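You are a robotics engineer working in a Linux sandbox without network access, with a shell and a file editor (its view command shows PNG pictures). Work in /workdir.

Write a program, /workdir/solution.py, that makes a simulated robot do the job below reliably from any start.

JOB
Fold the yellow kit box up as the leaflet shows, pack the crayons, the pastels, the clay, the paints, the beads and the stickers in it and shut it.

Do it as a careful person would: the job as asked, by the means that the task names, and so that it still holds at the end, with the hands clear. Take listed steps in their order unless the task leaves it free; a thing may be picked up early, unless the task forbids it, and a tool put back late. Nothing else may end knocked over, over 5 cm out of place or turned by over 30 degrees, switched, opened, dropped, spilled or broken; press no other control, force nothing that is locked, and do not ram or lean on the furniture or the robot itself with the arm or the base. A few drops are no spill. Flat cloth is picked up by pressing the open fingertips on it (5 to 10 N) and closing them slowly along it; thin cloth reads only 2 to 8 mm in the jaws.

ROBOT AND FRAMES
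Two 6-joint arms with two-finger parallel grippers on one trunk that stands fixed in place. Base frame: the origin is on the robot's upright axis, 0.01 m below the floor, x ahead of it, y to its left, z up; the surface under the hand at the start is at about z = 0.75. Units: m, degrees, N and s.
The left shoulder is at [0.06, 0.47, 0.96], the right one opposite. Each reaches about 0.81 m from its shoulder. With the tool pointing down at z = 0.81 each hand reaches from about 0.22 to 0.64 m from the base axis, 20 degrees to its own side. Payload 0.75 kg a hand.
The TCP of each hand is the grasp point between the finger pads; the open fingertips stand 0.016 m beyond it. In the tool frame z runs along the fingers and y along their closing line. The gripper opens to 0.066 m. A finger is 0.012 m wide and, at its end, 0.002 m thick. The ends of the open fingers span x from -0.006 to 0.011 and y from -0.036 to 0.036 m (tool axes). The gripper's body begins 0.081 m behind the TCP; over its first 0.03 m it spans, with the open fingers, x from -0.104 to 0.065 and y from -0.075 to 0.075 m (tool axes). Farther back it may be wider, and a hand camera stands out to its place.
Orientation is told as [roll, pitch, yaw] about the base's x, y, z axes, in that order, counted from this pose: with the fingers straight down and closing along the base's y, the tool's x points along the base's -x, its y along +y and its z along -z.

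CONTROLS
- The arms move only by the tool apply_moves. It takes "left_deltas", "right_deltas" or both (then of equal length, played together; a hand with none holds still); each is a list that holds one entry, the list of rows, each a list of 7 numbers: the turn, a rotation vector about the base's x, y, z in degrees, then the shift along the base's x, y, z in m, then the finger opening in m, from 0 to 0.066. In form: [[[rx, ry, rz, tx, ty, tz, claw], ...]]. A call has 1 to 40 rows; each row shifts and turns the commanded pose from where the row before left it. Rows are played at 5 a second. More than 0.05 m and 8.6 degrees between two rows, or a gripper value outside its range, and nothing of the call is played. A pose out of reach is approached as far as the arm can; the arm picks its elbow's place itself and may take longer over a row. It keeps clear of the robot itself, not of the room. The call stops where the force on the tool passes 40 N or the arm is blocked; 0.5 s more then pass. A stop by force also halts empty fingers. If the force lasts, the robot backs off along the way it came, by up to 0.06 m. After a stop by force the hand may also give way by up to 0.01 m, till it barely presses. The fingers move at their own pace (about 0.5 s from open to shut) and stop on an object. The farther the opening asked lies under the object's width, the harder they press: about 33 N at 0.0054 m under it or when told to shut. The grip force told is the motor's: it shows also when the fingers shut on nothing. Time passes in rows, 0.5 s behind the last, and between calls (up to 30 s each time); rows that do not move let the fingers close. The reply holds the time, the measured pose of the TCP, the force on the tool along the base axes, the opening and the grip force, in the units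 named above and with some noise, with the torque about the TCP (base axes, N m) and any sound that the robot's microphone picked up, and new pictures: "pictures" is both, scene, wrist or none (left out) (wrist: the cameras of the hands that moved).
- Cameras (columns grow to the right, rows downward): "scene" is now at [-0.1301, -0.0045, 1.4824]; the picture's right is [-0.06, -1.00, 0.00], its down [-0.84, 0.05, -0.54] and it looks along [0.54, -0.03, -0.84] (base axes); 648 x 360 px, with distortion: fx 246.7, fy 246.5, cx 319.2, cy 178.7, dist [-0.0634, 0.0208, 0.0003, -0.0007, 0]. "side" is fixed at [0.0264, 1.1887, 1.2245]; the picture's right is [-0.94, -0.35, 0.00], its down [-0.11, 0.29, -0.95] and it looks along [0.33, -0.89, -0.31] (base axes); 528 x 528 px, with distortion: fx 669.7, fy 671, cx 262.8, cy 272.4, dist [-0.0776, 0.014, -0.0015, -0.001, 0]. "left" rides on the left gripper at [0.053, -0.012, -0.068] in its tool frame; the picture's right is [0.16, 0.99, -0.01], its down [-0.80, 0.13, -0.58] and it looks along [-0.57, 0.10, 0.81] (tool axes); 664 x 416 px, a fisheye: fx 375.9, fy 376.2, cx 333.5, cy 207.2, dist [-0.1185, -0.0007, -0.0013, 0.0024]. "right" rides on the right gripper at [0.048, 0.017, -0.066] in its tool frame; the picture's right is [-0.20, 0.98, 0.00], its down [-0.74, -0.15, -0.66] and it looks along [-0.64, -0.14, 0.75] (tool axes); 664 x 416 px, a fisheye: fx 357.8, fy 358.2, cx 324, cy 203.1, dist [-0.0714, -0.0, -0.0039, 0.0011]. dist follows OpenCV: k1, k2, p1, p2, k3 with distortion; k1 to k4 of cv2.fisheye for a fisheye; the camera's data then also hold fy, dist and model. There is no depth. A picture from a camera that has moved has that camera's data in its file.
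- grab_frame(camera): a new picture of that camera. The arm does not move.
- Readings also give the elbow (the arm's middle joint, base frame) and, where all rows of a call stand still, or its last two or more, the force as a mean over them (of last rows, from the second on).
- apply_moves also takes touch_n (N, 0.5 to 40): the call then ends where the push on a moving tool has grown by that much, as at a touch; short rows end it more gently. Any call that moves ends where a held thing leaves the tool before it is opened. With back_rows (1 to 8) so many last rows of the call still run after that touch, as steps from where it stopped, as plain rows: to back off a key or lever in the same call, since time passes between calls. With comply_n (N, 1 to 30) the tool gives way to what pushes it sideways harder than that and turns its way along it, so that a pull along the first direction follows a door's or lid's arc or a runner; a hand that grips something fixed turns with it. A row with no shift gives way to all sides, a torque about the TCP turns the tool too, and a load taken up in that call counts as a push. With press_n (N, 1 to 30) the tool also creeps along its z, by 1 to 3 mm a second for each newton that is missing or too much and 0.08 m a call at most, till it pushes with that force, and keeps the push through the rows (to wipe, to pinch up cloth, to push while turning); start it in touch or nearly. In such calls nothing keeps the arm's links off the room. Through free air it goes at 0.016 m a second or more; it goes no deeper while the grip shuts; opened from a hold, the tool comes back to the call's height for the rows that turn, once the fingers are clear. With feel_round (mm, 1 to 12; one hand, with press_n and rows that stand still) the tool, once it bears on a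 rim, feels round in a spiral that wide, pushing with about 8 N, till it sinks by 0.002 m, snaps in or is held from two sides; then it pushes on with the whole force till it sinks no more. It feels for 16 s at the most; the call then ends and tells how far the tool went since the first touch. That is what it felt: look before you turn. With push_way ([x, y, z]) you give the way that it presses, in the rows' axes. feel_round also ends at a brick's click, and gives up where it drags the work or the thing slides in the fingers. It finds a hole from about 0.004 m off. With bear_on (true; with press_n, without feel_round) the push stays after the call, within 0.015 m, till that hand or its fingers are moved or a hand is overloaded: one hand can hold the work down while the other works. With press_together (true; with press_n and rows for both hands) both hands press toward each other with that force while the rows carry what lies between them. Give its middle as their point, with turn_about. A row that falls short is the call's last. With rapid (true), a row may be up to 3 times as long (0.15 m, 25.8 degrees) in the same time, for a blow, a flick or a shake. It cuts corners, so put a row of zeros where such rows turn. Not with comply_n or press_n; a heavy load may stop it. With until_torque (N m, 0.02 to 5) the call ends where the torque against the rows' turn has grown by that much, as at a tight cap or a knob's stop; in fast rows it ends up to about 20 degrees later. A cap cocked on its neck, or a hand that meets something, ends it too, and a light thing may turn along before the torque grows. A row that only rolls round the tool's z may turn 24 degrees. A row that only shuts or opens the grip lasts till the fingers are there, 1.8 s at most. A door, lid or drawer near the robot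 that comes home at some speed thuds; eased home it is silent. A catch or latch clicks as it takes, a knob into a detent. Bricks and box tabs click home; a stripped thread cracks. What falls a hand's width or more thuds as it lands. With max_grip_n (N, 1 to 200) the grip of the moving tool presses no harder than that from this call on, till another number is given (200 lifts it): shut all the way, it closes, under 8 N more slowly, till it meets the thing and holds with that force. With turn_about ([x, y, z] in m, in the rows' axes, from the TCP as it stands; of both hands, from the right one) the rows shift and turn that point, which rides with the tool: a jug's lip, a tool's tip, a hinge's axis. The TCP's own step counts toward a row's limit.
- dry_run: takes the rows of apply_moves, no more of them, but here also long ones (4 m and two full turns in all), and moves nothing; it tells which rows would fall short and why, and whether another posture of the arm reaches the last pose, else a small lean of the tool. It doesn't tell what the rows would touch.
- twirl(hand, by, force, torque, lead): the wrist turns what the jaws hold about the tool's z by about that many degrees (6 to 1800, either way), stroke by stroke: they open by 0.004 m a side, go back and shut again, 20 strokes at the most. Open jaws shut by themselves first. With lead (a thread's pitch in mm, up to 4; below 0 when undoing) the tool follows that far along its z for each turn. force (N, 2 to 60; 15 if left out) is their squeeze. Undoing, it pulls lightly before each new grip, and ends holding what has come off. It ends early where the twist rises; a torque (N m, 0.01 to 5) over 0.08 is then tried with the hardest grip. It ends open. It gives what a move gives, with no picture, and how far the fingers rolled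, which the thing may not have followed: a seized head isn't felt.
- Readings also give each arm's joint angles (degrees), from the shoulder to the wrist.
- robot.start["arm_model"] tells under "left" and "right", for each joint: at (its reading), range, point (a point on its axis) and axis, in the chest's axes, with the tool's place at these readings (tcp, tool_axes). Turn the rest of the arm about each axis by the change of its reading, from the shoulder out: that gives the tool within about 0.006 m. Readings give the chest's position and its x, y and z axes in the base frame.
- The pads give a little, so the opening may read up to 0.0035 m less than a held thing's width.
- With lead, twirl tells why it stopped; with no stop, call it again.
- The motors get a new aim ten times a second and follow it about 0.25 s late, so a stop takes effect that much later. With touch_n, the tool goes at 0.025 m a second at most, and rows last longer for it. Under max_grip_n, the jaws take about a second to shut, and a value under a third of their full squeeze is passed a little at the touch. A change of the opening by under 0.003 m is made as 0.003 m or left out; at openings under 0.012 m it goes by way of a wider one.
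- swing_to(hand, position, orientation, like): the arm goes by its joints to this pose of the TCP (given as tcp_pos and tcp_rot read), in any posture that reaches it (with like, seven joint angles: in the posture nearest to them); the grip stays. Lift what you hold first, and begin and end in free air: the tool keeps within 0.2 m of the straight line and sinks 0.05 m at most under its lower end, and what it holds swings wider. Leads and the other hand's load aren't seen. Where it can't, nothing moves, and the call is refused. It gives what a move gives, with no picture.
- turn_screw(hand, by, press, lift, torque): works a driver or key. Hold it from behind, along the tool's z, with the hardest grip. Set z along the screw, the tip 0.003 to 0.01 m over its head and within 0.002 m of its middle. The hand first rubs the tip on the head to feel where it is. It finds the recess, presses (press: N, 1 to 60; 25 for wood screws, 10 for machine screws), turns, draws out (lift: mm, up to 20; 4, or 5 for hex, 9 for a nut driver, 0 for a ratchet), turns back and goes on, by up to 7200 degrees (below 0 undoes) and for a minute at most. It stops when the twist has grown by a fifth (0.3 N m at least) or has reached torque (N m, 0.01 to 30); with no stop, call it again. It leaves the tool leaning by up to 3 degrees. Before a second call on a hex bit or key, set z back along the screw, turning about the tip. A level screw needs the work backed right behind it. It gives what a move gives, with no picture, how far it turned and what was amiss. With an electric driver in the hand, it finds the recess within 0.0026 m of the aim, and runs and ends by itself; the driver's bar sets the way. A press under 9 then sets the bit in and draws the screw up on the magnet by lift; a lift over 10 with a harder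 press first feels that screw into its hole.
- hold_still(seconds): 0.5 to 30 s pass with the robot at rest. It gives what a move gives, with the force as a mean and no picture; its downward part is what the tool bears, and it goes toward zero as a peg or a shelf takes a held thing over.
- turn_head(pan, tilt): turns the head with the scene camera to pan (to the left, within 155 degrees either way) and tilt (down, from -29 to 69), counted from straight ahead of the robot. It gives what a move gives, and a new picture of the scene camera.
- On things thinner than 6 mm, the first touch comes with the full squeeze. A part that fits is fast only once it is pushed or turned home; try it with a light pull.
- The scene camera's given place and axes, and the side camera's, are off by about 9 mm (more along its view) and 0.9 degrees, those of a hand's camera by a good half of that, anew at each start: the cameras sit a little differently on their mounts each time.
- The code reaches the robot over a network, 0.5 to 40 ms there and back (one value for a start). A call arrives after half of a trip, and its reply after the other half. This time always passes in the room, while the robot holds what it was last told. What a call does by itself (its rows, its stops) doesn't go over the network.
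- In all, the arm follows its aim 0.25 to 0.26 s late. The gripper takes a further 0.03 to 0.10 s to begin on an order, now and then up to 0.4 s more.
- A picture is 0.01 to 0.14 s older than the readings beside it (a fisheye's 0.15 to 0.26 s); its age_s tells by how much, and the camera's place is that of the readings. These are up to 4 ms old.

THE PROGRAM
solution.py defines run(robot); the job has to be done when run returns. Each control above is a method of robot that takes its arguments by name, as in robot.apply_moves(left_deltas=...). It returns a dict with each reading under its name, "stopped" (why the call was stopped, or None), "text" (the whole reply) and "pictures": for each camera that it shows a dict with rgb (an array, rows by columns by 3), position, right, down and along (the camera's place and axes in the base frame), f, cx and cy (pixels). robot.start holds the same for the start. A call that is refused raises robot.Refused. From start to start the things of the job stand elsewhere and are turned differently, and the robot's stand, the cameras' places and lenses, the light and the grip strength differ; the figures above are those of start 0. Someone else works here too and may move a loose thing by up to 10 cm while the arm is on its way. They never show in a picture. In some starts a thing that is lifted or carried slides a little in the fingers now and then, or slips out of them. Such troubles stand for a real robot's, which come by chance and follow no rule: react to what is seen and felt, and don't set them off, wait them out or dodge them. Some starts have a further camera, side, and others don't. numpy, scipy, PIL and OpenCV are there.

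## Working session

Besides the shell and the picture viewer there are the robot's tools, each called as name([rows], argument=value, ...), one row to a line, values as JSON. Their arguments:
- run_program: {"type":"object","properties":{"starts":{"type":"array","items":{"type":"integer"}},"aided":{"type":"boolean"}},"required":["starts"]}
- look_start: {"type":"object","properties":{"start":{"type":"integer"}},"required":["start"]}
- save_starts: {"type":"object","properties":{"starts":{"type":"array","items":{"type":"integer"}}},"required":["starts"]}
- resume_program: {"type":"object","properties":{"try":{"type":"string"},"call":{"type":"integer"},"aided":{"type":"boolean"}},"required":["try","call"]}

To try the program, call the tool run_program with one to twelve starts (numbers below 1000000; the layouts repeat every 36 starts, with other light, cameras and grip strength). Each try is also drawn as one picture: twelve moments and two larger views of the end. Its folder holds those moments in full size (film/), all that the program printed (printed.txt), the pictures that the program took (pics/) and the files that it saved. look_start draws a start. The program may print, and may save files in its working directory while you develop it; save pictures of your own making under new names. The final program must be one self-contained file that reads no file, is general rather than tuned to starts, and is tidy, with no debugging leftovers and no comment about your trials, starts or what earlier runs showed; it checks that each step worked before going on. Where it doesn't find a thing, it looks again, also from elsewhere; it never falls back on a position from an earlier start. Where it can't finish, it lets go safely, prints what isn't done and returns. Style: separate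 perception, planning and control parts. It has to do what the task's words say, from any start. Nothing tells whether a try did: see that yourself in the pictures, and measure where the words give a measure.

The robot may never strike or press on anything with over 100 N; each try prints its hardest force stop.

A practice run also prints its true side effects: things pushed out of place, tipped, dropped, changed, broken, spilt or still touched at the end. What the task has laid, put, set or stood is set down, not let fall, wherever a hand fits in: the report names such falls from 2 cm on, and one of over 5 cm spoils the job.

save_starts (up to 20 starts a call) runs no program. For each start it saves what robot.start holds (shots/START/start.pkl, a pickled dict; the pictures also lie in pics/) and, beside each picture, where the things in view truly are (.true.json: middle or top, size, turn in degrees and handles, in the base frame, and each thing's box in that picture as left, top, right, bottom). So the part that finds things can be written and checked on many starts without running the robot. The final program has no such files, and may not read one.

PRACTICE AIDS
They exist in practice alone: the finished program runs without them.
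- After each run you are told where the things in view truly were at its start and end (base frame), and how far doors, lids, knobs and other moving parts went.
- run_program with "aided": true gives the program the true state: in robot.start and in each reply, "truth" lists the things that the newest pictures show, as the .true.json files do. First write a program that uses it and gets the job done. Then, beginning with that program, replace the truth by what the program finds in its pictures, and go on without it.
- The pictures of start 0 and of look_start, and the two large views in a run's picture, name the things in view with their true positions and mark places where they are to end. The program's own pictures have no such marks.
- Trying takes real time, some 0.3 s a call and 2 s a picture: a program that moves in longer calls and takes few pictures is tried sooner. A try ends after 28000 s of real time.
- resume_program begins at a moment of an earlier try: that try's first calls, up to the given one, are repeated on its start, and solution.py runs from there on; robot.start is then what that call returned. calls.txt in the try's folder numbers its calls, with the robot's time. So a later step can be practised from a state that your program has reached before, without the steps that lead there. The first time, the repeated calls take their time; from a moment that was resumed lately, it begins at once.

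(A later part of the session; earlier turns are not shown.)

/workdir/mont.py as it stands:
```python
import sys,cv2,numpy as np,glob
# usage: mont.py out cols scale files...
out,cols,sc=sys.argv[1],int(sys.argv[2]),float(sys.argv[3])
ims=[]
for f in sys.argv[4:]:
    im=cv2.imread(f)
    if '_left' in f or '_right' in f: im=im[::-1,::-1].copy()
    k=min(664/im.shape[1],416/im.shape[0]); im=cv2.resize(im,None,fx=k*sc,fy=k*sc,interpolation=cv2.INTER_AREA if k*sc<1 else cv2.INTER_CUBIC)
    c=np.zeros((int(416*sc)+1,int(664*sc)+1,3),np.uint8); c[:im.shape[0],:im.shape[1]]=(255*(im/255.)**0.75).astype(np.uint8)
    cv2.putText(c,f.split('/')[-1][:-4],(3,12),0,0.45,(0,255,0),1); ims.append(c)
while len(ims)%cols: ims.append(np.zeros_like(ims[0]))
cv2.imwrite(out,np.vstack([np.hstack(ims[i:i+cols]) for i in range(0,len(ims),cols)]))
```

```bash
cd /workdir && cat src/60_control.py src/65_watch.py
```

```text
# ======================================================================================
# Control
# ======================================================================================
Row = namedtuple("Row", "q width load heading", defaults=(None,))


class Servo:
    """Leads one soft arm's command by its sag and its friction, so that the joints arrive where they should."""

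    def __init__(self, kinematics, reply):
        self.kinematics = kinematics
        self.read(reply)
        self.target = Row(self.q, OPEN, NO_LOAD)
        self.lean, self.bias = np.zeros(6), np.zeros(6)
        self.command = kinematics.forward(self.aim(self.q) + START_LEAD)

    def read(self, reply):
        self.q = self.kinematics.read_joints(reply)
        self.width = reply[self.kinematics.hand + "_width"]

    def aim(self, q):
        load = self.kinematics.gravity_load(q)
        return q - SAG_PER_LOAD * load + self.lean * (FRICTION + FRICTION_PER_LOAD * np.abs(load)) + self.bias

    def loaded(self, row):
        return row.q + self.kinematics.deflection(row.q, row.load)

    def advance(self, row):
        """The robot's row of seven numbers that leads on to this target."""
        loaded = self.loaded(row)
        if row.heading is None:
            change = (loaded - self.loaded(self.target)) / (0.04 * DEG) + (loaded - row.q) / (0.5 * DEG)
        else:
            change = 0.25 * np.sign(self.kinematics.solve(pose(MM * row.heading) @ self.kinematics.forward(row.q), row.q) - row.q)
        self.lean = np.clip(self.lean + change, -1, 1)
        self.bias *= np.exp(-np.abs(row.q - self.target.q)[:5].max() / (40 * DEG))
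        command = self.kinematics.forward(self.aim(loaded))
        turn = rotation_vector(command[:3, :3] @ self.command[:3, :3].T) / DEG
        deltas = np.r_[turn, command[:3, 3] - self.command[:3, 3], row.width]
        self.target, self.command = row, command
        return deltas

    def push(self):
        """The force with which the fingertips push, from how far the joints lag behind their aims."""
        compliance = np.stack([self.kinematics.deflection(self.q, axis) for axis in np.eye(6)[:3]], 1)
        return np.linalg.lstsq(compliance, self.loaded(self.target) - self.q, rcond=None)[0]

    def correct(self):
        """Learns from where the joints came to rest in free air."""
        error = self.target.q - self.q
        off = np.abs(error) > DEG * np.array([0.08, 0.08, 0.12, 0.2, 0.2, 0.5])
        self.bias += np.clip(error, -DEG, DEG) * off * np.where(error * self.lean > 0, 0.8, 0.3)
        self.lean = np.sign(error) * off

    def recover(self):
        """After a stop the robot has put its command back to where the arm stands."""
        self.target = Row(self.q, self.target.width, NO_LOAD)
        self.lean, self.bias = np.zeros(6), np.zeros(6)
        self.command = self.kinematics.forward(self.aim(self.q))


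class Arms:
    """Moves the fingertips of both hands along true paths and takes pictures."""

    def __init__(self, robot, world):
        self.robot, self.world = robot, world
        self.servos = {hand: Servo(world.kinematics[hand], robot.start) for hand in HANDS}
        self.offsets, self.clicks = dict.fromkeys(HANDS, 0 * Z), 0

    def tip(self, hand):
        return self.world.tip(hand, self.servos[hand].q)

    def target(self, hand):
        return self.world.tip(hand, self.servos[hand].target.q)

    def miss(self, hand):
        return self.tip(hand)[:3, 3] - self.target(hand)[:3, 3]

    def lower_finger(self, hand):
        tip, width = self.tip(hand), self.servos[hand].width
        return tip[:3, 3] - np.sign(tip[2, 1]) * tip[:3, 1] * width / 2

    def views(self, reply):
        joints = {hand: servo.q for hand, servo in self.servos.items()}
        widths = {hand: servo.width for hand, servo in self.servos.items()}
        return [View(camera, picture, joints, widths, self.world.casts.get(camera, 1))
                for camera, picture in reply["pictures"].items() if camera != "side"]

    def look(self, *cameras):
        return [view for camera in cameras for view in self.views(self.robot.grab_frame(camera=camera))]

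    def note(self, reply):
        """Takes in the readings of a reply; raises if the robot stopped."""
        self.clicks += reply["text"].count("click")
        for servo in self.servos.values():
            servo.read(reply)
            if reply["stopped"]:
                servo.recover()
        if reply["stopped"]:
            raise (Slip if "left the tool" in reply["stopped"] else Failure)(reply["stopped"])
        return reply

    def wait(self, seconds):
        self.note(self.robot.hold_still(seconds=seconds))

    def play(self, rows, rest=0, carrying=False, **options):
        """Plays equally long lists of rows, one for each hand that moves. A slip ends them only if `carrying`."""
        rows = {hand: part + part[-1:] * rest for hand, part in rows.items()}
        deltas = np.array([[self.servos[hand].advance(row) for row in part] for hand, part in rows.items()])
        size = np.maximum(np.linalg.norm(deltas[..., :3], axis=2) / 8.5, np.linalg.norm(deltas[..., 3:6], axis=2) / 0.049)
        pieces = np.maximum(np.ceil(size.max(0)), 1).astype(int)
        deltas[..., :6] /= pieces[None, :, None]
        deltas = np.round(np.repeat(deltas, pieces, 1), 9)
        both = {hand: rows.get(hand, [servo.target] * len(pieces)) for hand, servo in self.servos.items()}
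        for first in range(0, deltas.shape[1], 40):
            lists = {hand + "_deltas": [part[first:first + 40].tolist()] for hand, part in zip(rows, deltas)}
            try:
                self.note(self.robot.apply_moves(**lists, **options))
            except Slip as stop:
                if carrying:
                    raise
                played = first + int(re.findall(r"row (\d+)", f"{stop} row 40")[0])
                done = min(np.searchsorted(np.cumsum(pieces), played), len(pieces) - 1)
                return self.play({hand: part[done:] for hand, part in both.items()}, carrying=len(pieces) == 1, **options)

    def move(self, paths, rest=0, **options):
        """Follows straight lines through waypoints; the hands reach their n-th waypoints together."""
        rows = {hand: [self.servos[hand].target] for hand in paths}
        for leg in zip(*([shifted(goal, self.offsets[hand]) for goal in path] for hand, path in paths.items())):
            starts = [self.world.tip(hand, rows[hand][-1].q) for hand in paths]
            count = 1
            for start, goal in zip(starts, leg):
                distance, angle = separation(start, goal.tip)
                count = max(count, int(np.ceil(max(distance / goal.pace, angle / min(7 * DEG, 8 * goal.pace)) - 0.2)))
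            for hand, start, goal in zip(paths, starts, leg):
                before = rows[hand][-1]
                for share in np.arange(1, count + 1) / count:
                    q = self.world.joints_for(hand, blend(start, goal.tip, share), rows[hand][-1].q)
                    if q[2] < KINK + DEG or np.any(q < JOINT_RANGE[0]) or np.any(q > JOINT_RANGE[1]):
                        raise Failure(f"the {hand} hand cannot reach its way")
                    rows[hand].append(Row(q, before.width + share * (goal.width - before.width),
                                          before.load + share * (goal.load - before.load), goal.heading))
        self.play({hand: part[1:] for hand, part in rows.items()}, rest, **options)

    def land(self, goals):
        """Lets the hands sink under their waypoints' loads till they bear; later moves keep to the height found."""
        self.offsets.update({hand: self.offsets[hand] * [1, 1, 0] + LANDING * Z for hand in goals})
        for _ in range(8):
            if not goals:
                return
            self.move({hand: [goal] for hand, goal in goals.items()}, rest=1)
            for hand in goals:
                self.offsets[hand] = self.offsets[hand] + self.miss(hand) * Z
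            goals = {hand: goal for hand, goal in goals.items() if abs(self.miss(hand)[2]) > 0.5 * MM}

    def swing(self, goals, rest=0, carrying=False):
        """Moves by the joints through free air; `goals` holds joint angles and an opening for a hand."""
        self.offsets.update(dict.fromkeys(goals, 0 * Z))
        before = {hand: self.servos[hand].target[:2] for hand in HANDS}
        rows = {hand: [] for hand in HANDS}
        for station in Room(self.world).route(before, goals):
            count = 0
            for hand in HANDS:
                tips = [self.world.tip(hand, q) for q in np.linspace(before[hand][0], station[hand][0], 9)]
                distance, angle = 8 * np.max([separation(a, b) for a, b in zip(tips, tips[1:])], 0)
                count = max(count, int(np.ceil(max(distance / 0.042, angle / (8 * DEG), 1e-3))))
            for hand in HANDS:
                rows[hand] += [Row(q, station[hand][1], NO_LOAD)
                               for q in np.linspace(before[hand][0], station[hand][0], count + 1)[1:]]
            before = station
        self.play({hand: rows[hand] for hand in goals}, rest, carrying)

    def station(self, hand, waypoint):
        return self.world.joints_for(hand, waypoint.tip), waypoint.width

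    def first_stations(self, *plans):
        return {plan.hand: self.station(plan.hand, plan.stroke["approach"][0]) for plan in plans}

    def back_off(self):
        """After a stop: both hands let go and rise, the higher one first."""
        room = Room(self.world)
        for hand in sorted(HANDS, key=lambda hand: -self.tip(hand)[2, 3]):
            servo = self.servos[hand]
            rows = [Row(q, min(servo.width + 0.016, OPEN), NO_LOAD)
                    for q in np.linspace(servo.q, room.lifted(hand, servo.q, 0.07, 0), 8)]
            with suppress(Failure):
                self.play({hand: rows[:1] * 2 + rows}, max_grip_n=200)

    def settle(self, *hands, within=1.5 * MM):
        """Works off what is left of the hands' errors in free air."""
        for _ in range(4):
            off = [hand for hand in hands if np.linalg.norm(self.miss(hand)) > within]
            if not off:
                return
            for hand in off:
                self.servos[hand].correct()
            self.play({hand: [self.servos[hand].target] for hand in off}, rest=1)


# ======================================================================================
# Control: looking
# ======================================================================================
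CALIBRATION_VIEWS = 7
PLATE_POINTS = np.array(list(itertools.product(np.linspace(0, 0.16, 8), np.linspace(-0.35, 0.35, 20), [0.83])))


class Watcher:
    """Takes the cameras to where they see what is needed and keeps the world up to date."""

    def __init__(self, arms):
        self.arms, self.world, self.robot = arms, arms.world, arms.robot
        self.packed = set()
        self.cameras = {view.camera: View(view.camera, view.lens, view.joints, {view.camera: AJAR}) for view in arms.look(*HANDS)}

    def go(self, stations, rest=0):
        try:
            self.arms.swing(stations, rest)
        except Failure:
            self.arms.back_off()
            self.arms.swing(stations, rest)

    def overview(self, pan=0):
        self.go(PARKING)
        return self.arms.views(self.robot.turn_head(pan=pan, tilt=52))[0]

    def note_things(self, view):
        """Updates the things around the box; tells which packs were seen."""
        seen = find_packs(view, self.world, [name for name in PACKS if name not in self.packed])
        self.world.things.update(seen)
        return seen

    def look_from(self, *plans):
        self.go(self.arms.first_stations(*plans), rest=3)
        return self.arms.look(*(plan.hand for plan in plans))

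    def survey(self, expected=None, before=None, busy=None):
        """Finds the box anew, first from the head and then with the hands, of which one may be busy.

        `expected` holds the degrees to which creases are thought to have gone from their angles `before`.
        """
        world, expected = self.world, {name: angle * DEG for name, angle in (expected or {}).items()}
        changes = {name: angle - before[name] for name, angle in expected.items()}
        world.expect(expected)
        angles, scene = world.angles, self.arms.look("scene")[0] if busy else self.overview()
        locate_box(world, [scene], changes, far=True)
        self.note_things(scene)
        plans = plan_survey(world, self.cameras, changes, {busy: self.arms.servos[busy].q} if busy else {})
        views = self.look_from(*plans) if plans else [scene]
        world.expect(angles)
        R.say('agreeing', locate_box(world, views, changes))
        return views

    def inspect(self, name, near):
        """A pack as the hands' cameras show it near a place, or None."""
        world, best, pack = self.world, -1, near
        for plan in itertools.islice(plan_views(world, near.pose[:3, 3]), 3):
            self.go({other(plan.hand): PARKING[other(plan.hand)]})
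            view, = self.look_from(plan)
            found = find_pack_near(view, world, name, near)
            best, pack = max((best, pack), (plainness(view, world, name, found), found), key=lambda entry: entry[0])
            if best > 0.62:
                break
        return pack

    def search(self, name):
        """Finds a pack on the table, looking to both sides if need be, or else on the box."""
        for pan in (0, 30, -30):
            if name in self.note_things(self.overview(pan)):
                return self.inspect(name, self.world.things[name])
            for view in self.survey() if pan == 0 else ():
                pack = find_pack_near(view, self.world, name)
                if pack:
                    return self.inspect(name, pack)
        return None

    def recheck(self, name, laid):
        """Finds a pack that has been laid down. One that shows nowhere is too like the card, and lies as it was laid."""
        return self.inspect(name, laid) or self.search(name) or laid

    def calibration_postures(self, hand):
        """Postures as unlike each other as can be, from all of which the hand sees the flat blank."""
        targets = {"left": (-0.08, 0.03), "right": (0.05, 0.22)}[hand]
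        choices = dict(target=[y * Y for y in targets], distance=(0.22, 0.3), lean=(10, 25, 40),
                       bearing=range(-120, 121, 40), spin=range(-150, 151, 60))
        tips = np.array([plan.stroke["approach"][0].tip for plan in Options(self.world, hand, viewing, choices, margin=0.04).plans()
                         if plan.cost < 1.8])
        options = self.world.joints_for(hand, tips[(tips @ self.world.mounts[hand])[:, 2, 2] < -0.65])
        chosen = [options[0]]
        while len(chosen) < CALIBRATION_VIEWS:
            chosen.append(options[np.argmax(cdist(options, chosen, "seuclidean", V=options.var(0)).min(1))])
        return sorted(chosen, key=lambda q: q[5])

    def calibrate(self):
        """Finds the flat box and, by it, the errors of the arms and the cameras.

        The grey base plate gives the head camera's colour cast, and the table that of the others.
        """
        world = self.world
        for view in self.arms.views(self.robot.start):
            if view.camera in HANDS:
                given = inverse(world.kinematics[view.camera].read_tcp(self.robot.start)) @ view.given_pose
                world.mounts[view.camera] = fit_mount(view, given)
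        world.casts["scene"] = typical_colour([self.overview()], PLATE_POINTS)
        for pan in (0, 25, -25):
            scene = self.overview(pan)
            score, x, y, yaw = search_blank(scene, scene.given_pose)
            if score > 0.5:
                break
        else:
            raise Failure("the flat box is not to be seen")
        world.state[world.slots["box"]] = 0, 0, yaw, x, y, TABLE_GUESS
        self.note_room(scene)
        table = transform(world.box, (EDGE_POINTS + 0.05 * EDGE_OUTWARDS)[BLANK_RIM])
        table, views = table[sample(scene.mask("table"), scene.project(scene.given_pose, table)) > 0.9], [scene]
        for hand in HANDS:
            taken = []
            for q in self.calibration_postures(hand):
                self.go({**PARKING, hand: (q, OPEN)}, rest=3)
                taken += self.arms.look(hand)
            world.casts[hand] = typical_colour(taken, table) / typical_colour([scene], table)
            views += [view.balanced(world.casts[hand]) for view in taken]
        guesses = [align_to_blank(view, inverse(world.box) @ world.eye(view)) for view in views]
        agreeing = world.refine(views, match_outline, (4, 4, 4, 8, 5, 3, 3), guesses)
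        R.say('agreeing', agreeing)
        self.note_room(scene)

    def note_room(self, view):
        world, eye = self.world, self.world.eye(view)
        world.table_outline, leaflet = find_table(view, eye, world.table), find_leaflet(view, eye, world.table)
        if leaflet:
            world.things["leaflet"] = leaflet
        self.note_things(view)
```

```bash
cd /workdir && cat src/e17.py src/e7.py src/devwrap.py build.py q.sh; ls runs/067_start56 runs/067_start56/pics | head -80
```

```text
def experiment(a, w):
    j = spy(Job(a), ())
    w.locked = list(LOCK_FRONT.outcome)
    _, step, W, H = best_team(w, pairings(w, [FOLDING[5][1]]))
    move = a.move
    def told(paths, *p, **k):
        move(paths, *p, **k)
        if 'right' in paths and ON: tell('', 'right'); R.grab_frame(camera='right'); R.say('wing', now('right lid wing'))
    a.move = told; ON = []
    j.begin(W, H); j.hold_down(W, H); ON.append(1)
    j.pry(W); j.play('lift', W)
def experiment(a, w):
    j = spy(Job(a), SPY)
    parts = dict(cal=lambda: calibrated(a), **{t: partial(j.fold_box, [g]) for t, g in zip(['s', 'e', 'f1', 'f2', 'b', 'w'], FOLDING)}, p=j.pack_box, l=j.shut_box)
    done = pickle.loads(base64.b64decode(SAVED)).get('name')
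    if done in ('f2', 'b', 'w', 'p'): w.locked = list(LOCK_FRONT.outcome); w.expect({k: v * DEG for k, v in LOCK_FRONT.outcome.items()})
    if done == 'p': j.watcher.packed = set(PACKS); j.watcher.survey()
    for tag in list(parts)[list(parts).index(done) + 1 if done else 0:]:
        parts[tag]()
        if tag != 'cal': R.mark(tag)
        if tag == UNTIL: break
SPY = ('nip', 'hold')
UNTIL = ''
import pickle, time, base64, traceback
np.set_printoptions(precision=1, suppress=True, linewidth=200)
class Recorder:
    """dev only: logs every call and checkpoints"""
    def __init__(s, robot, n0=0):
        s.r = robot; s.start = robot.start; s.Refused = robot.Refused; s.n = n0; s.log = []; s.marks = {}; s.ctx = None; s.truth = robot.start.get('truth'); s.lines = []
        s.rec('start', {}, robot.start)
    def rec(s, name, kw, res):
        e = {k: v for k, v in res.items() if k not in ('pictures', 'text')}
        e['pictures'] = {c: {k: v for k, v in p.items() if k != 'rgb'} for c, p in res.get('pictures', {}).items()}
        e['extra'] = [l for l in res['text'].split('\n') if not l.startswith(('left', 'right', 'chest', 'head', 'time', 'taken', 'stops so far'))]
        e.update(n=s.n, call=name, kw=kw)
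        if e['extra']: s.say('!', ' '.join(e['extra']).replace('the force on the tool passed its limit', 'FORCE').split('the hardest at')[-1][:70])
        if s.ctx:
            a = s.ctx; e['state'] = a.world.state.copy(); e['mounts'] = dict(a.world.mounts); e['things'] = {k: tuple(v) for k, v in a.world.things.items()}
            e['servo'] = {h: dict(q=v.q, w=v.width, target=tuple(v.target), lean=v.lean.copy(), bias=v.bias.copy(), command=v.command) for h, v in a.servos.items()}
        if res.get('truth'): s.truth = res['truth']
        if 'time_s' in res: s.last = res
        s.log.append(e)
    def say(s, *a): s.lines.append(f'[{s.n}] ' + ' '.join(map(str, a)))
    def __getattr__(s, name):
        def f(**kw):
            res = getattr(s.r, name)(**kw); s.n += 1; s.rec(name, kw, res); return res
        return f
    def mark(s, name, extra=None):
        a = s.ctx
        s.marks[name] = pickle.loads(pickle.dumps(dict(n=s.n, extra=extra, world=(a.world.state, a.world.covariance, a.world.mounts), things={k: tuple(v) for k, v in a.world.things.items()}, offset=s.__dict__.get('offset'), outline=a.world.table_outline, casts=a.world.casts,
            servo={h: dict(q=v.q, width=v.width, target=tuple(v.target), lean=v.lean, bias=v.bias, command=v.command) for h, v in a.servos.items()})))
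        s.say('== mark', name, 't', s.last['time_s'] if 'last' in s.__dict__ else '')
    def save(s):
        pickle.dump(dict(log=s.log, marks=s.marks), open('log.pkl', 'wb')); open('say.txt', 'w').write('\n'.join(s.lines) + '\n')
def restore(robot, M):
    rec = Recorder(robot, M.get('n', 0)); w = World({h: Kinematics(h) for h in HANDS})
    if 'world' in M: w.state, w.covariance, w.mounts = M['world']
    w.things = {k: Solid(*v) for k, v in M.get('things', {}).items()}; rec.offset = M.get('offset'); w.table_outline = M.get('outline', w.table_outline); w.casts = M.get('casts', {})
    if 'servo' in M:
        a = Arms.__new__(Arms); a.robot, a.world, a.servos, a.offsets, a.clicks = rec, w, {}, dict.fromkeys(HANDS, 0 * Z), 0
        for h, d in M['servo'].items():
            v = Servo.__new__(Servo); v.__dict__.update(d, kinematics=w.kinematics[h], target=Row(*d['target'])); a.servos[h] = v
    else: a = Arms(rec, w)
    rec.ctx = a
    global R; R = rec
    return a
def tell(tag, *hands):
    a = R.ctx; B = inverse(a.world.box)
    for h in hands:
        R.say(tag, h[0], 'at', transform(B, a.tip(h)[:3, 3]) / MM, 'miss', B[:3, :3] @ a.miss(h) / MM, 'push', B[:3, :3] @ a.servos[h].push(), 'F', np.round(B[:3, :3] @ R.last[h + '_wrist_force']).astype(int), 'w %.0f' % (a.servos[h].width / MM))
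def short(n): return ''.join(x[0] for x in n.replace('yellow kit box ', '').split())
def snap(tag, *cams):
    for c in cams: R.grab_frame(camera=c)
    if R.truth:
        b = [t for t in R.truth if t['name'] == 'yellow kit box']
        R.say(tag, 'TRUE', *['tilt %s' % t['tilt'] for t in b if t['tilt']], ' '.join(sorted('%s=%.1f' % (short(t['name']), t['now']) for t in R.truth if abs(t.get('now', 0)) > .5 and not (short(t['name']) in ('fw', 'iw', 'wt', 'lfe', 'rfe', 'ls', 'rs') and R.ctx.world.angles['lid flap'] > 1))))
def run(robot):
    global SAVED
    if robot.start.get('time_s', 1) == 0 and 'MOCK' not in globals(): SAVED = base64.b64encode(pickle.dumps({}))
    a = restore(robot, pickle.loads(base64.b64decode(SAVED)))
    try: experiment(a, a.world)
    except Exception as e: R.say('Traceback', *['%s:%d' % (f.name, f.lineno) for f in traceback.extract_tb(e.__traceback__)[-6:]], repr(e)[:150])
    finally: R.save()
def tool(w, p, pointing, closing, off=0):
    z = unit(pointing); y = unit(np.array(closing) - z * (z @ closing))
    return w.box @ pose(np.array(p) * MM - y * off, np.stack([np.cross(y, z), y, z], 1))
def lean(d, a): return -Z * np.cos(a * DEG) - unit(d) * np.sin(a * DEG)
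def now(n): return ([x['now'] for x in R.truth if x['name'].endswith(n)] + [np.nan])[0]
def spy(job, pics=()):
    play, begin = job.play, job.begin
    def wrapped(phase, W=None, *more, **kw):
        if not W: return
        r = play(phase, W, *more, **kw)
        if phase in pics and phase in W.stroke: tell(phase, W.hand); snap(phase, W.hand)
        return r
    def begun(*plans):
        R.say('plan', plans[0].make.func.__name__[:9], *['%s %.2f %s' % (p.hand[0], p.cost, [v for k, v in p.make.keywords.items() if k not in ('motion', 'bend', 'press', 'pack')]) for p in plans]); return begin(*plans)
    def surveyed(expected=None, before=None, busy=None, survey=job.watcher.survey):
        n = len(R.log); s0 = job.world.state.copy(); views = survey(expected, before, busy); R.log[-1]['survey'] = (s0, expected, before, busy, list(job.world.locked)); check(n, expected); return views
    def inspected(name, near, inspect=job.watcher.inspect):
        p = inspect(name, near); T = [t for t in R.truth or () if t['name'] == name]; w = R.ctx.world
        R.log[-1]['inspect'] = (name, tuple(near), p and tuple(p))
        if p and T and 'MOCK' not in globals():
            c = transform(R.offset, T[0]['centre'])
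            R.say('pack', name, 'err', (p.pose[:3, 3] - c) / MM, 'turn %.0f' % ((np.arctan2(p.pose[1, 0], p.pose[0, 0]) / DEG - T[0].get('turn', T[0].get('yaw', 0)) + 45) % 90 - 45), 'w %.0f' % (p.size[1] / MM), 'in box', transform(inverse(w.box), c) / MM)
        else: R.say('pack', name, bool(p), bool(T))
        return p
    job.play, job.begin, job.watcher.survey, job.watcher.inspect = wrapped, begun, surveyed, inspected
    return job
SYNC = False
def check(n, expected):
    w = R.ctx.world; T = list({t['name']: t for e in R.log[n:] if e['pictures'] for t in e.get('truth', ())}.values())
    if 'MOCK' in globals() or not T: return R.say('seen', *['%s=%.0f' % (short(k), w.angles[k] / DEG) for k in expected or ()])
    A = {t['name'][15:]: t['now'] * DEG for t in T if 'now' in t}
    B = R.offset @ true_pose(T, {**w.angles, **A}); D = inverse(B) @ w.box
    R.say('seen err %.1f %.1f %.1f' % (D[0, 3] / MM, D[1, 3] / MM, D[1, 0] / DEG), *['%s=%.0f/%.0f' % (short(k), w.angles[k] / DEG, A.get(k, np.nan) / DEG) for k in HINGES if k in (expected or ()) or abs(A.get(k, w.angles[k]) - w.angles[k]) > 6 * DEG])
    R.log[-1]['true'] = (B, A, expected)
    if SYNC: w.expect(A); w.state[w.slots['box'][2:5]] = np.arctan2(B[1, 0], B[0, 0]), B[0, 3], B[1, 3]
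def true_pose(T, angles):
    F = panel_frames(angles); A = []; B = []
    for t in T:
        n = t['name'].replace('yellow kit box ', '')
        if n == 'yellow kit box': A.append((0, 0)); B.append(t['centre'][:2])
        if n in HINGES: A.append(transform(F[n], PANELS[n].pivot)[:2]); B.append(t['pivot'][:2])
    A = np.array(A); B = np.array(B); a = A - A.mean(0); b = B - B.mean(0)
    M = pose(axes=rotation(Z * np.arctan2((a[:, 0] * b[:, 1] - a[:, 1] * b[:, 0]).sum(), (a * b).sum()))); M[:2, 3] = B.mean(0) - M[:2, :2] @ A.mean(0)
    return M
def calibrated(a):
    Watcher(a).calibrate(); w = a.world; R.offset = w.box @ inverse(pose(w.table * Z) @ true_pose(R.start['truth'], {})); R.mark('cal')
    T = {t['name']: t for t in R.start['truth']}
    R.say('table %.4f' % w.table, 'leaflet' in w.things, *[(transform(inverse(R.offset), w.things[n].pose[:3, 3]) - T[n]['centre'])[:2] / MM if n in w.things and n in T else n for n in PACKS])
import sys,glob,pickle,base64
# build.py exp.py [calN | run mark]
def mark_at(f,name):
    P=pickle.load(open(f,'rb'))
    if name in P['marks']: return dict(P['marks'][name],name=name)
    n=int(name); k,M=[(k,m) for k,m in P['marks'].items() if m['n']<=n][-1]; L={e['n']:e for e in P['log']}
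    e=[L[j] for j in sorted(L) if j<=n and 'time_s' in L[j]][-1]; S=L[n]['servo'] if L[n] is not e else {h:dict(v,q=L[n+1]['servo'][h]['q'],w=L[n+1]['servo'][h]['w']) for h,v in e['servo'].items()}
    return dict(M,name=k,n=n,world=(L[n+1]['state'],*M['world'][1:]),things=L[n+1].get('things',M['things']),servo={h:dict(v,width=v['w']) for h,v in S.items()})
src=''.join(open(f).read() for f in sorted(glob.glob('src/[0-9]*.py')))
if len(sys.argv)>1:
    M={}
    if len(sys.argv)==3: M=dict(world=pickle.load(open(sys.argv[2]+'.pkl','rb')))
    if len(sys.argv)==4:
        f=glob.glob(f'runs/{sys.argv[2]}*/log.pkl')[0]; M=mark_at(f,sys.argv[3]); print('resume',f.split('/')[1],'call',M['n'])
    i=sys.argv[2][3:] if len(sys.argv)==3 else f.split('/')[1].split('start')[1] if len(sys.argv)==4 else ''
    if M.get('offset') is None and glob.glob(f'off{i}.pkl'): M['offset']=pickle.load(open(f'off{i}.pkl','rb'))
    if len(sys.argv)==4 and not M.get('casts'): M['casts']=pickle.load(open('casts.pkl','rb')).get(int(i),{})
    src+='\n\nSAVED=%r\n'%base64.b64encode(pickle.dumps(M)).decode()+open('src/devwrap.py').read()+open('src/'+sys.argv[1]).read()
compile(src,'s','exec'); open('solution.py','w').write(src.rstrip()+'\n')
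# sh q.sh run_start [from-call [to-call]] : compact say.txt
python3 - "$@" <<'P'
import sys,glob,re
d=glob.glob(f'runs/{sys.argv[1]}')[0]; a=int(sys.argv[2]) if len(sys.argv)>2 else 0; b=int(sys.argv[3]) if len(sys.argv)>3 else 9999
out=''
for l in open(d+'/say.txt'):
    m=re.match(r'\[(\d+)\] (.*)',l)
    if not m or not a<=int(m[1])<=b or m[2].startswith('agreeing'): continue
    t=re.sub(r' +',' ',m[2]).replace('[ ','[').replace("'",'').replace(', ',',')
    if t.startswith(('hop','wedge','rise','pressed')): out+=' |'+t.replace('wedge ','W').replace('hop ','h').replace(' z ','/').replace('rise ','R').replace(' in ','/')
    else: out+=f'\n{m[1]} '+t[:170]
print(out)
P
runs/067_start56:
calls.txt
film
film.png
log.pkl
pics
printed.txt
say.txt
solution.py

runs/067_start56/pics:
415_right.json
415_right.png
416_left.json
416_left.png
417_right.json
417_right.png
429_right.json
429_right.png
431_right.json
431_right.png
433_right.json
433_right.png
435_right.json
435_right.png
437_right.json
437_right.png
439_right.json
439_right.png
441_right.json
441_right.png
443_right.json
443_right.png
445_right.json
445_right.png
447_right.json
447_right.png
449_right.json
449_right.png
451_right.json
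451_right.png
453_right.json
453_right.png
456_right.json
456_right.png
458_right.json
458_right.png
460_right.json
460_right.png
462_right.json
462_right.png
464_right.json
464_right.png
466_right.json
466_right.png
468_right.json
468_right.png
470_right.json
470_right.png
472_right.json
472_right.png
```

```bash
cd /workdir; sed 's/  */ /g' runs/067_start56/say.txt | cut -c1-170; cat src/20_arm.py
```

```text
[369] plan flap_fold r 0.16 ['right lid wing', 0.025, 10, -1, 20] l 0.40 [0.0, 0.17, 28, -25, 180]
[380] r at [114.2 255.1 7.4] miss [ 3. 2.1 -3.2] push [-0.2 0. -1.8] F [-2 -2 1] w 66
[381] wing 0.2
[382] r at [114.1 254.6 7.4] miss [2.9 1.6 0. ] push [-2.3 -1.9 -7.9] F [ 9 7 14] w 66
[383] wing 0.2
[384] r at [109.5 252.4 8.4] miss [ 1.8 -0.6 0. ] push [-0.4 -0. -0.6] F [6 5 4] w 66
[385] wing 0.2
[385] hop -1.8 z 0.0
[386] r at [104.6 252.5 8.5] miss [ 0.4 -0.5 1.1] push [-6.3 -0.1 -2.4] F [12 4 -2] w 66
[387] wing 0.9
[387] wedge -0.4 z 1.1
[388] r at [104.6 252.5 8.9] miss [ 0.4 -0.5 -2. ] push [-4.5 1.4 4.5] F [10 2 -8] w 66
[389] wing 1.6
[390] r at [104. 252.9 9.7] miss [-0.2 -0.1 -3.4] push [-4.2 1.5 6.3] F [ 7 -1 -8] w 66
[391] wing 2.9
[392] r at [103.3 253.3 10.2] miss [-0.9 0.3 -4.1] push [-3.3 2.3 8.3] F [ 2 -4 -10] w 66
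[393] wing 3.4
[393] rise 2.6 in 0.9
[394] r at [108.3 249.7 10.4] miss [-2.1 -3.3 2. ] push [-0.2 0.1 -1.4] F [-2 -1 4] w 66
[395] wing 1.5
[396] r at [112.1 252.7 8. ] miss [ 1.7 -0.3 -2.6] push [-1. -0.4 -2.5] F [ 0 -1 2] w 66
[397] wing 1.5
[398] r at [112.1 253. 7.3] miss [ 1.8 -0. -0.7] push [-2.4 -1.8 -6.6] F [1 0 8] w 66
[399] wing 1.5
[400] r at [112.1 253. 7.3] miss [ 1.8 -0. 0. ] push [-2.9 -2.3 -8. ] F [-1 0 10] w 66
[401] wing 1.5
[402] r at [109.4 250.8 8.5] miss [ 2.5 -2.2 0.2] push [-1. 0.1 -0.9] F [5 4 4] w 66
[403] wing 1.5
[403] hop -2.5 z 0.2
[404] r at [102.7 253.5 8. ] miss [-0.6 0.5 0.7] push [-5.2 0.5 -0.9] F [13 4 -3] w 66
[405] wing 1.6
[405] wedge 0.6 z 0.7
[406] r at [ 72.5 262.2 36.5] miss [-22.8 9.2 6.4] push [1.4 1. 1.4] F [ 1 1 -8] w 66
[407] wing 0.0
[408] r at [112.2 252. 11.2] miss [-0.2 -1. 1.9] push [-0.7 -0.4 -2.7] F [0 1 4] w 66
[409] wing 0.0
[410] r at [115.6 255.2 7.3] miss [ 5.2 2.2 -3.3] push [-1.4 -0.6 -3.1] F [5 5 4] w 66
[411] wing 0.0
[412] r at [115.4 254.7 7.3] miss [5.1 1.7 0. ] push [-3.5 -2.6 -9.5] F [ 4 4 12] w 66
[413] wing 0.0
[414] r at [110.2 252.6 8.3] miss [ 3.3 -0.4 0. ] push [-1.1 -0.2 -1.3] F [6 4 3] w 66
[415] wing 0.0
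[415] hop -3.3 z 0.0
[416] r at [110.2 251.9 8.1] miss [ 3.4 -1.1 -1.2] push [0.4 1.2 1.9] F [5 3 1] w 66
[417] wing 0.0
[417] hop -3.4 z -1.2
[418] r at [110.5 252.6 8.2] miss [ 3.6 -0.4 -2.1] push [0.1 0.9 2.5] F [4 4 0] w 66
[419] wing 0.0
[419] hop -3.6 z -2.1
[420] r at [100.7 255.6 8.6] miss [-2.6 2.6 1.3] push [-5.5 -0.5 -2.3] F [12 5 -3] w 66
[421] wing 0.2
[421] wedge 2.6 z 1.3
[422] r at [ 73.4 262.3 37.1] miss [-22. 9.3 7. ] push [-0. 0. -0.6] F [ 1 0 -6] w 66
[423] wing 0.0
# ======================================================================================
# Model of the arms
# ======================================================================================
OPEN = 0.066
TOOL_DOWN = np.diag([-1.0, 1.0, -1.0])
TIP = pose((0.0027, 0, 0.016))  # middle of the fingertips in the tool frame
UPPER_ARM = np.array([0.05955, 0, 0.3])
KINK = np.arctan2(UPPER_ARM[0], UPPER_ARM[2])
FOREARM = 0.3
WRIST_TO_TCP = 0.1997
JOINT_RANGE = DEG * np.array([[-175, -104, 2, -175, -105, -175], [175, 70, 178, 175, 126, 175]])
JOINT_STIFFNESS = np.array([43.0, 265, 227, 78, 37, 10.4])  # N m / rad
SAG_PER_LOAD = DEG * np.array([0, 2.57, 1.70, 3.59, 3.22, 0])
FRICTION = DEG * np.array([0.06, -0.06, 0.11, 0.15, 0.17, 0.18])
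FRICTION_PER_LOAD = DEG * np.array([0, 2.01, 0.79, 1.72, 1.07, 0])
START_LEAD = DEG * np.array([0, 0.22, 0.05, 0, 0, 0])
BASE_PLATE = Solid(pose((-0.015, 0, 0.8)), np.array([0.4, 1.2, 0.07]))


class Kinematics:
    """The nominal chain of one arm, as its readings have it."""

    def __init__(self, hand):
        self.hand = hand
        self.mirror = -1 if hand == "left" else 1
        self.shoulder = np.array([0.06, -0.47 * self.mirror, 0.96])

    def chain(self, q):
        """The TCP's pose, and a point and the direction of each joint's axis."""
        frames = [rotation(Z * q[0])]
        for axis, angle in zip((Y, Y, Z, Y, Z), q[1:]):
            frames.append(frames[-1] @ rotation(axis * angle))
        elbow = self.shoulder + frames[1] @ UPPER_ARM
        wrist = elbow + frames[2][:, 2] * FOREARM
        points = np.array([self.shoulder, self.shoulder, elbow, wrist, wrist, wrist])
        axes = np.array([frame[:, column] for frame, column in zip(frames, (2, 1, 1, 2, 1, 2))])
        return pose(wrist + frames[5][:, 2] * WRIST_TO_TCP, frames[5]), points, axes

    def forward(self, q):
        return self.chain(q)[0]

    def solve(self, tcp, near=None):
        """Joint angles for one or many TCP poses; out of reach, the arm points straight at the pose."""
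        x, y, z = (tcp[..., :3, 3] - tcp[..., :3, 2] * WRIST_TO_TCP - self.shoulder).T
        upper = np.linalg.norm(UPPER_ARM)
        cosine = np.clip((x * x + y * y + z * z - upper ** 2 - FOREARM ** 2) / (2 * upper * FOREARM), -1, 1)
        bend, waist = np.arccos(cosine), np.arctan2(y, x)
        lift = np.arctan2(np.hypot(x, y), z) - KINK - np.arctan2(FOREARM * np.sin(bend), upper + FOREARM * cosine)
        level = (tcp[..., 0, :3] + 1j * tcp[..., 1, :3]).T * np.exp(-1j * waist)
        upright = (tcp[..., 2, :3].T + 1j * level.real) * np.exp(-1j * (lift + bend + KINK))
        q = np.array([waist, lift, bend + KINK, np.arctan2(level[2].imag, upright[2].imag),
                      np.arccos(np.clip(upright[2].real, -1, 1)), np.arctan2(upright[1].real, -upright[0].real)]).T
        if near is None:
            return q
        flipped = q * [1, 1, 1, 1, -1, 1] + [0, 0, 0, np.pi, 0, np.pi]
        return min((near + wrap(option - near) for option in (q, flipped)), key=lambda o: np.abs(o - near).sum())

    def elbows(self, joints):
        return self.shoulder + Rotation.from_euler("ZY", joints[:, :2]).apply(UPPER_ARM)

    def read_tcp(self, reply):
        axes = Rotation.from_euler("xyz", reply[self.hand + "_tcp_rot"], degrees=True).as_matrix()
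        return pose(reply[self.hand + "_tcp_pos"], axes @ TOOL_DOWN)

    def read_joints(self, reply):
        """The joint readings, sharpened by the finer reading of the TCP."""
        signs = [self.mirror, 1, 1, self.mirror, 1, self.mirror]
        coarse = DEG * np.array(reply[self.hand + "_joint angles"])[[0, 1, 3, 4, 5, 6]] * signs
        return self.solve(self.read_tcp(reply), coarse)

    def gravity_load(self, q):
        """The arm's own weight on each joint, as a lever in metres."""
        tcp, points, axes = self.chain(q)
        hand = 0.0784 * tcp[:3, 2] - 0.0026 * tcp[:3, 0]
        forearm = hand + points[3] - points[2]
        upper = points[2] - points[1]
        whole = forearm + 0.783 * upper - 0.111 * cross(axes[1], upper)
        levers = np.array([whole, whole, forearm, hand, hand, hand])
        return axes[:, 1] * levers[:, 0] - axes[:, 0] * levers[:, 1]

    def deflection(self, q, load):
        """How far the joints' aims must lead for the hand to exert a force and a torque at its tip."""
        tcp, points, axes = self.chain(q)
        return np.c_[cross(axes, (tcp @ TIP)[:3, 3] - points), axes] @ load / JOINT_STIFFNESS


def finger_section(height, width):
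    """Corners of the finger on the tool's +y side at a height above its tip."""
    near, far = 0.00764 + 0.204 * height, -0.00218 - 0.356 * height
    inner, outer = width / 2 + 0.0974 * height, width / 2 + 0.00174 + 0.427 * min(height, 0.058)
    return np.array([[x, y, 0.016 - height] for x, y in ((near, outer), (near, inner), (far, inner), (far, outer))])


FINGER = MM * np.array([(2.4, 2, 12, 5), (1.6, 4.5, 2, 8), (6, 8, -12, 8), (-5, 8, -12, 8), (9, 12, -27, 10),
                        (-11, 12, -27, 10), (12, 16, -44, 13), (-15, 16, -44, 13)])
FINGER_SPHERES = 2 * len(FINGER)
BODY = MM * np.array([(x, y, -80, 19) for x in (-11, 13) for y in (-60, -30, 0, 30, 60)]
                     + [(-5, 0, -112, 36), (-5, 0, -152, 36), (0, 0, -200, 45), (-50, 0, -120, 20), (-82, 0, -108, 29)])
FINGER_EDGES = np.concatenate([finger_section(height, 0) - TIP[:3, 3] for height in np.arange(0, 0.06, MM)])


def hand_spheres(widths, mount):
    """For each opening, spheres around the fingers, the gripper's body and its camera, in the tool frame."""
    shut = np.r_[FINGER, FINGER * [1, -1, 1, 1], BODY, [[*(mount[:3, 3] - 0.008 * mount[:3, 2]), 0.017]]]
    spheres = np.tile(shut, (len(widths), 1, 1))
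    spheres[:, :FINGER_SPHERES, 1] += np.outer(widths, np.repeat([0.5, -0.5], len(FINGER)))
    return spheres
```

```bash
cd /workdir && cat runs/067_start56/calls.txt | sed -n '368,430p' | cut -c1-100 | head -30; P=runs/067_start56/pics; python3 mont.py v/m.png 3 0.8 $P/431_right.png $P/435_right.png $P/441_right.png $P/443_right.png $P/451_right.png $P/453_right.png
```

```text
368 871.3 s grab_frame
369 871.4 s grab_frame
370 881.4 s apply_moves
371 882.1 s apply_moves
372 883.4 s apply_moves
373 884.3 s apply_moves
374 885.2 s apply_moves
375 886.2 s apply_moves
376 887.3 s apply_moves
377 888.2 s apply_moves
378 889.1 s apply_moves
379 890.1 s apply_moves
380 891.0 s apply_moves
381 891.0 s grab_frame
382 892.0 s apply_moves
383 892.0 s grab_frame
384 892.9 s apply_moves
385 892.9 s grab_frame
386 895.9 s apply_moves
387 895.9 s grab_frame
388 896.8 s apply_moves
389 896.8 s grab_frame
390 897.9 s apply_moves
391 897.9 s grab_frame
392 898.8 s apply_moves
393 898.8 s grab_frame
394 900.6 s apply_moves
395 900.6 s grab_frame
396 901.5 s apply_moves
397 901.5 s grab_frame
```

View /workdir/v/m.png

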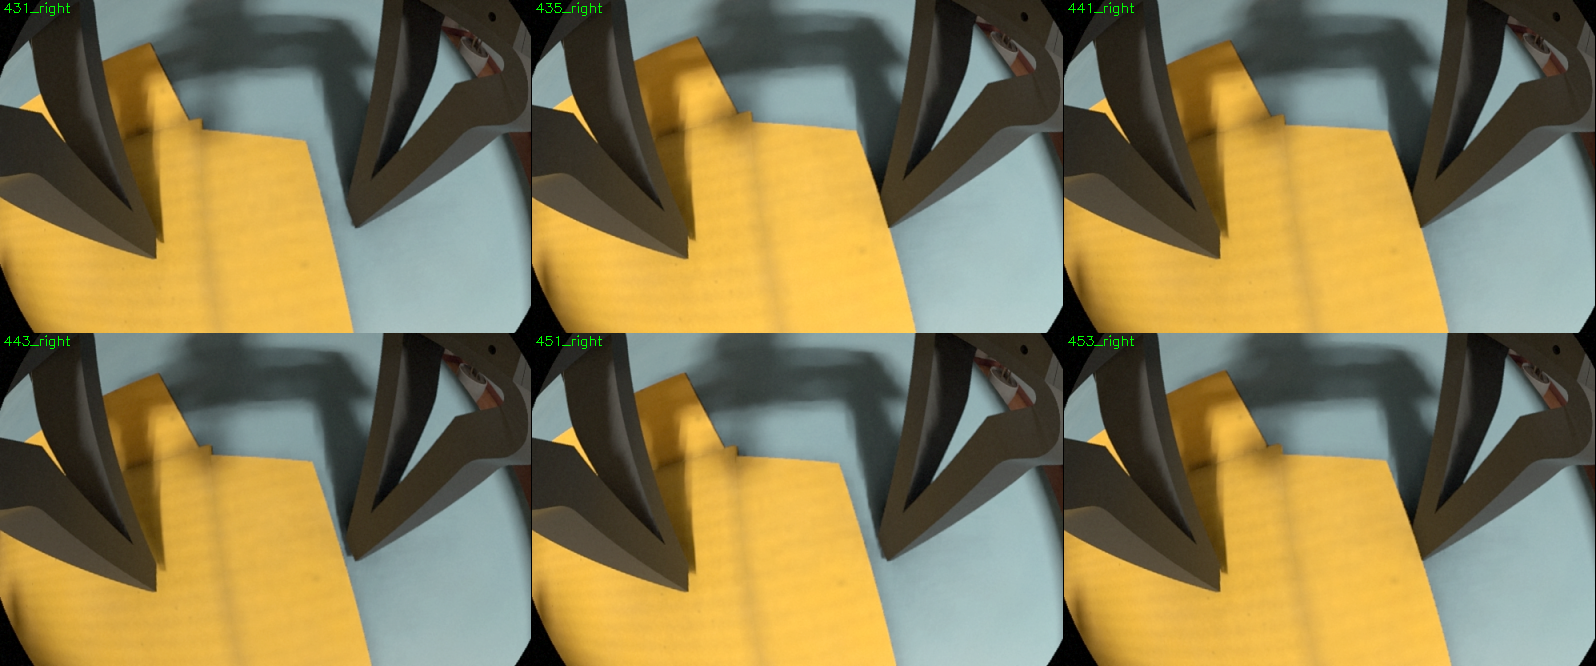

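```bash
cd /workdir && cat lib.py | head -60; cat calls.py; cat src/30_box.py | head -50
```

```text
import os; os.environ['OMP_NUM_THREADS']=os.environ['OPENBLAS_NUM_THREADS']='1'
import glob,pickle,json,sys,time
for f in sorted(glob.glob('/workdir/src/[0-9]*.py')): exec(compile(open(f).read(),f,'exec'))
np.set_printoptions(precision=2,suppress=True,linewidth=200)
from dev import truth,true_box,shot
from plot import plot,grid
KIN={h:Kinematics(h) for h in HANDS}
def views_of(e,cams=('left','right','scene')):
    return [View(c,p,{h:KIN[h].read_joints(e) for h in HANDS},{h:e[h+'_width'] for h in HANDS}) for c,p in e.get('pictures',{}).items() if c in cams]
def logged(run,upto=1e9):
    """[(entry, View, World)] for every picture that a run took"""
    d=sorted(glob.glob(f'/workdir/runs/{run}*'))[0]; P=pickle.load(open(d+'/log.pkl','rb')); L=P['log']; files=[f for f in sorted(glob.glob(d+'/pics/*.png'),key=lambda f:int(os.path.basename(f).split('_')[0])) if '/000_' not in f and 'side' not in f]
    E=[e for e in L[1:] if e['pictures']]; out=[]
    for e,f in zip(E,files[-len(E):]):
        if e['n']>upto: break
        c=[c for c in e['pictures'] if c!='side'][0]; assert c in f; p=dict(e['pictures'][c],rgb=cv2.imread(f)[...,::-1]); w=World(KIN); w.state=e['state'].copy(); w.mounts=e['mounts']
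        out.append((e,View(c,p,{h:e['servo'][h]['q'] for h in HANDS},{h:e['servo'][h]['w'] for h in HANDS}),w))
    return out
_CASTS=pickle.load(open('/workdir/casts.pkl','rb')) if os.path.exists('/workdir/casts.pkl') else {}
def casts_of(path):
    """colour casts of the start to which a run folder or file belongs"""
    i=int(re.findall(r'_start(\d+)',path)[0])
    if i not in _CASTS:
        for d in sorted(glob.glob(f'/workdir/runs/*_start{i}'))[::-1]:
            if not os.path.exists(d+'/log.pkl'): continue
            M=pickle.load(open(d+'/log.pkl','rb'))['marks'].get('cal')
            if not M: continue
            if M.get('casts'): _CASTS[i]=M['casts']; break
            V=[v for e,v,w in logged(os.path.basename(d),M['n'])]; w=World(KIN); w.state=M['world'][0]
            V=V[[v.camera for v in V].index('scene'):]
            c={'scene':typical_colour(V[:1],PLATE_POINTS)}; scene=V[0].balanced(c['scene'])
            table=transform(w.box,(EDGE_POINTS+.05*EDGE_OUTWARDS)[BLANK_RIM]); table=table[sample(scene.mask('table'),scene.project(scene.given_pose,table))>.9]
            for h in HANDS: c[h]=typical_colour([v for v in V if v.camera==h],table)/typical_colour([scene],table)
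            _CASTS[i]=c; break
        else: _CASTS[i]={}
        pickle.dump(_CASTS,open('/workdir/casts.pkl','wb'))
    return _CASTS[i]
# calls.py run first last [hand]: tips in the box frame per call
from lib import *
np.set_printoptions(precision=1)
L=pickle.load(open(sorted(glob.glob(f'runs/{sys.argv[1]}*/log.pkl'))[0],'rb'))['log']; w=World(KIN)
for e in L:
    if int(sys.argv[2])<=e['n']<=int(sys.argv[3]) and 'time_s' in e and 'state' in e:
        w.state=e['state']; B=inverse(w.box)
        for h in sys.argv[4:] or HANDS:
            T=B@w.tip(h,KIN[h].read_joints(e)); G=B@w.tip(h,e['servo'][h]['target'][0]); wd=e[h+'_width']
            print(e['n'],h[0],'t',e['time_s'],'f+',(T[:3,3]+T[:3,1]*wd/2)/MM,'f-',(T[:3,3]-T[:3,1]*wd/2)/MM,'miss',(T[:3,3]-G[:3,3])/MM,'w %.1f g %.0f'%(wd/MM,e[h+'_gripper_force']),*e['extra'])
# ======================================================================================
# Model of the box: origin under the middle of its floor, x to its right side, y to its back
# ======================================================================================
CARD = 0.003
HALF_WIDTH, HALF_DEPTH, WALL, LID = 0.0965, 0.0915, 0.05, 0.1746
EAR_CREASE = 0.0883
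Panel = namedtuple("Panel", "parent pivot axis outline creases")


def make_panels():
    """The blank's panels as they lie flat. `creases` numbers the outline's edges that are not cut."""
    def symmetric(half):
        return half + [(-x, y) for x, y in half[::-1]]

    panels = {
        "floor": Panel(None, (0, 0), X, symmetric([(0.0965, -0.0915), (0.0965, 0.0915)]), (0, 1, 2, 3)),
        "front wall": Panel("floor", (0, -0.0915), -X, symmetric([(0.097, -0.1415), (0.097, -0.0915)]), (1, 3)),
        "wall top": Panel("front wall", (0, -0.1415), -X, symmetric([(0.094, -0.1485), (0.094, -0.1415)]), (1, 3)),
        "inner wall": Panel("wall top", (0, -0.1485), -X, symmetric(
            [(0.036, -0.195), (0.038, -0.1975), (0.068, -0.1975), (0.07, -0.195), (0.0905, -0.195),
             (0.0935, -0.1485)]), (5,)),
        "back wall": Panel("floor", (0, 0.0915), X, symmetric([(0.097, 0.0915), (0.097, 0.1417)]), (1, 3)),
        "lid": Panel("back wall", (0, 0.1417), X, symmetric([(0.094, 0.1417), (0.094, 0.3148)]), (0, 1, 2, 3)),
        "lid flap": Panel("lid", (0, 0.3148), X, symmetric([(0.09, 0.3148), (0.0785, 0.357)]), (3,)),
    }
    sided = {
        "side": Panel("floor", (0.0965, 0), -Y, [(0.0965, -0.0883), (0.1465, -0.0883), (0.1465, 0.0883),
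                                                 (0.0965, 0.0883)], (0, 2, 3)),
        "front ear": Panel("side", (0.122, -0.0883), -X, [(0.1, -0.0883), (0.1, -0.1465), (0.135, -0.1465),
                                                          (0.1447, -0.127), (0.1447, -0.0883)], (4,)),
        "back ear": Panel("side", (0.122, 0.0883), X, [(0.145, 0.0883), (0.145, 0.125), (0.135, 0.1445),
                                                       (0.1, 0.1445), (0.1, 0.0883)], (4,)),
        "lid wing": Panel("lid", (0.092, 0.228), -Y, [(0.094, 0.147), (0.108, 0.153), (0.122, 0.168),
                                                      (0.1365, 0.193), (0.1367, 0.291), (0.094, 0.3088)], (5,)),
    }
    for side, sign in (("right", 1), ("left", -1)):
        for name, panel in sided.items():
            panels[f"{side} {name}"] = Panel(
                f"{side} side" if panel.parent == "side" else panel.parent, (sign * panel.pivot[0], panel.pivot[1]),
                panel.axis * [1, sign, 1], [(sign * x, y) for x, y in panel.outline], panel.creases)
    return {name: panel._replace(pivot=np.array([*panel.pivot, CARD / 2]),
                                 outline=np.array([[x, y, CARD / 2] for x, y in panel.outline]))
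            for name, panel in panels.items()}


PANELS = make_panels()
NAMES = list(PANELS)
HINGES = NAMES[1:]
FLAT_SOLIDS = {name: Solid(pose((panel.outline.min(0) + panel.outline.max(0)) / 2), np.ptp(panel.outline, axis=0) + CARD * Z)
               for name, panel in PANELS.items()}
```

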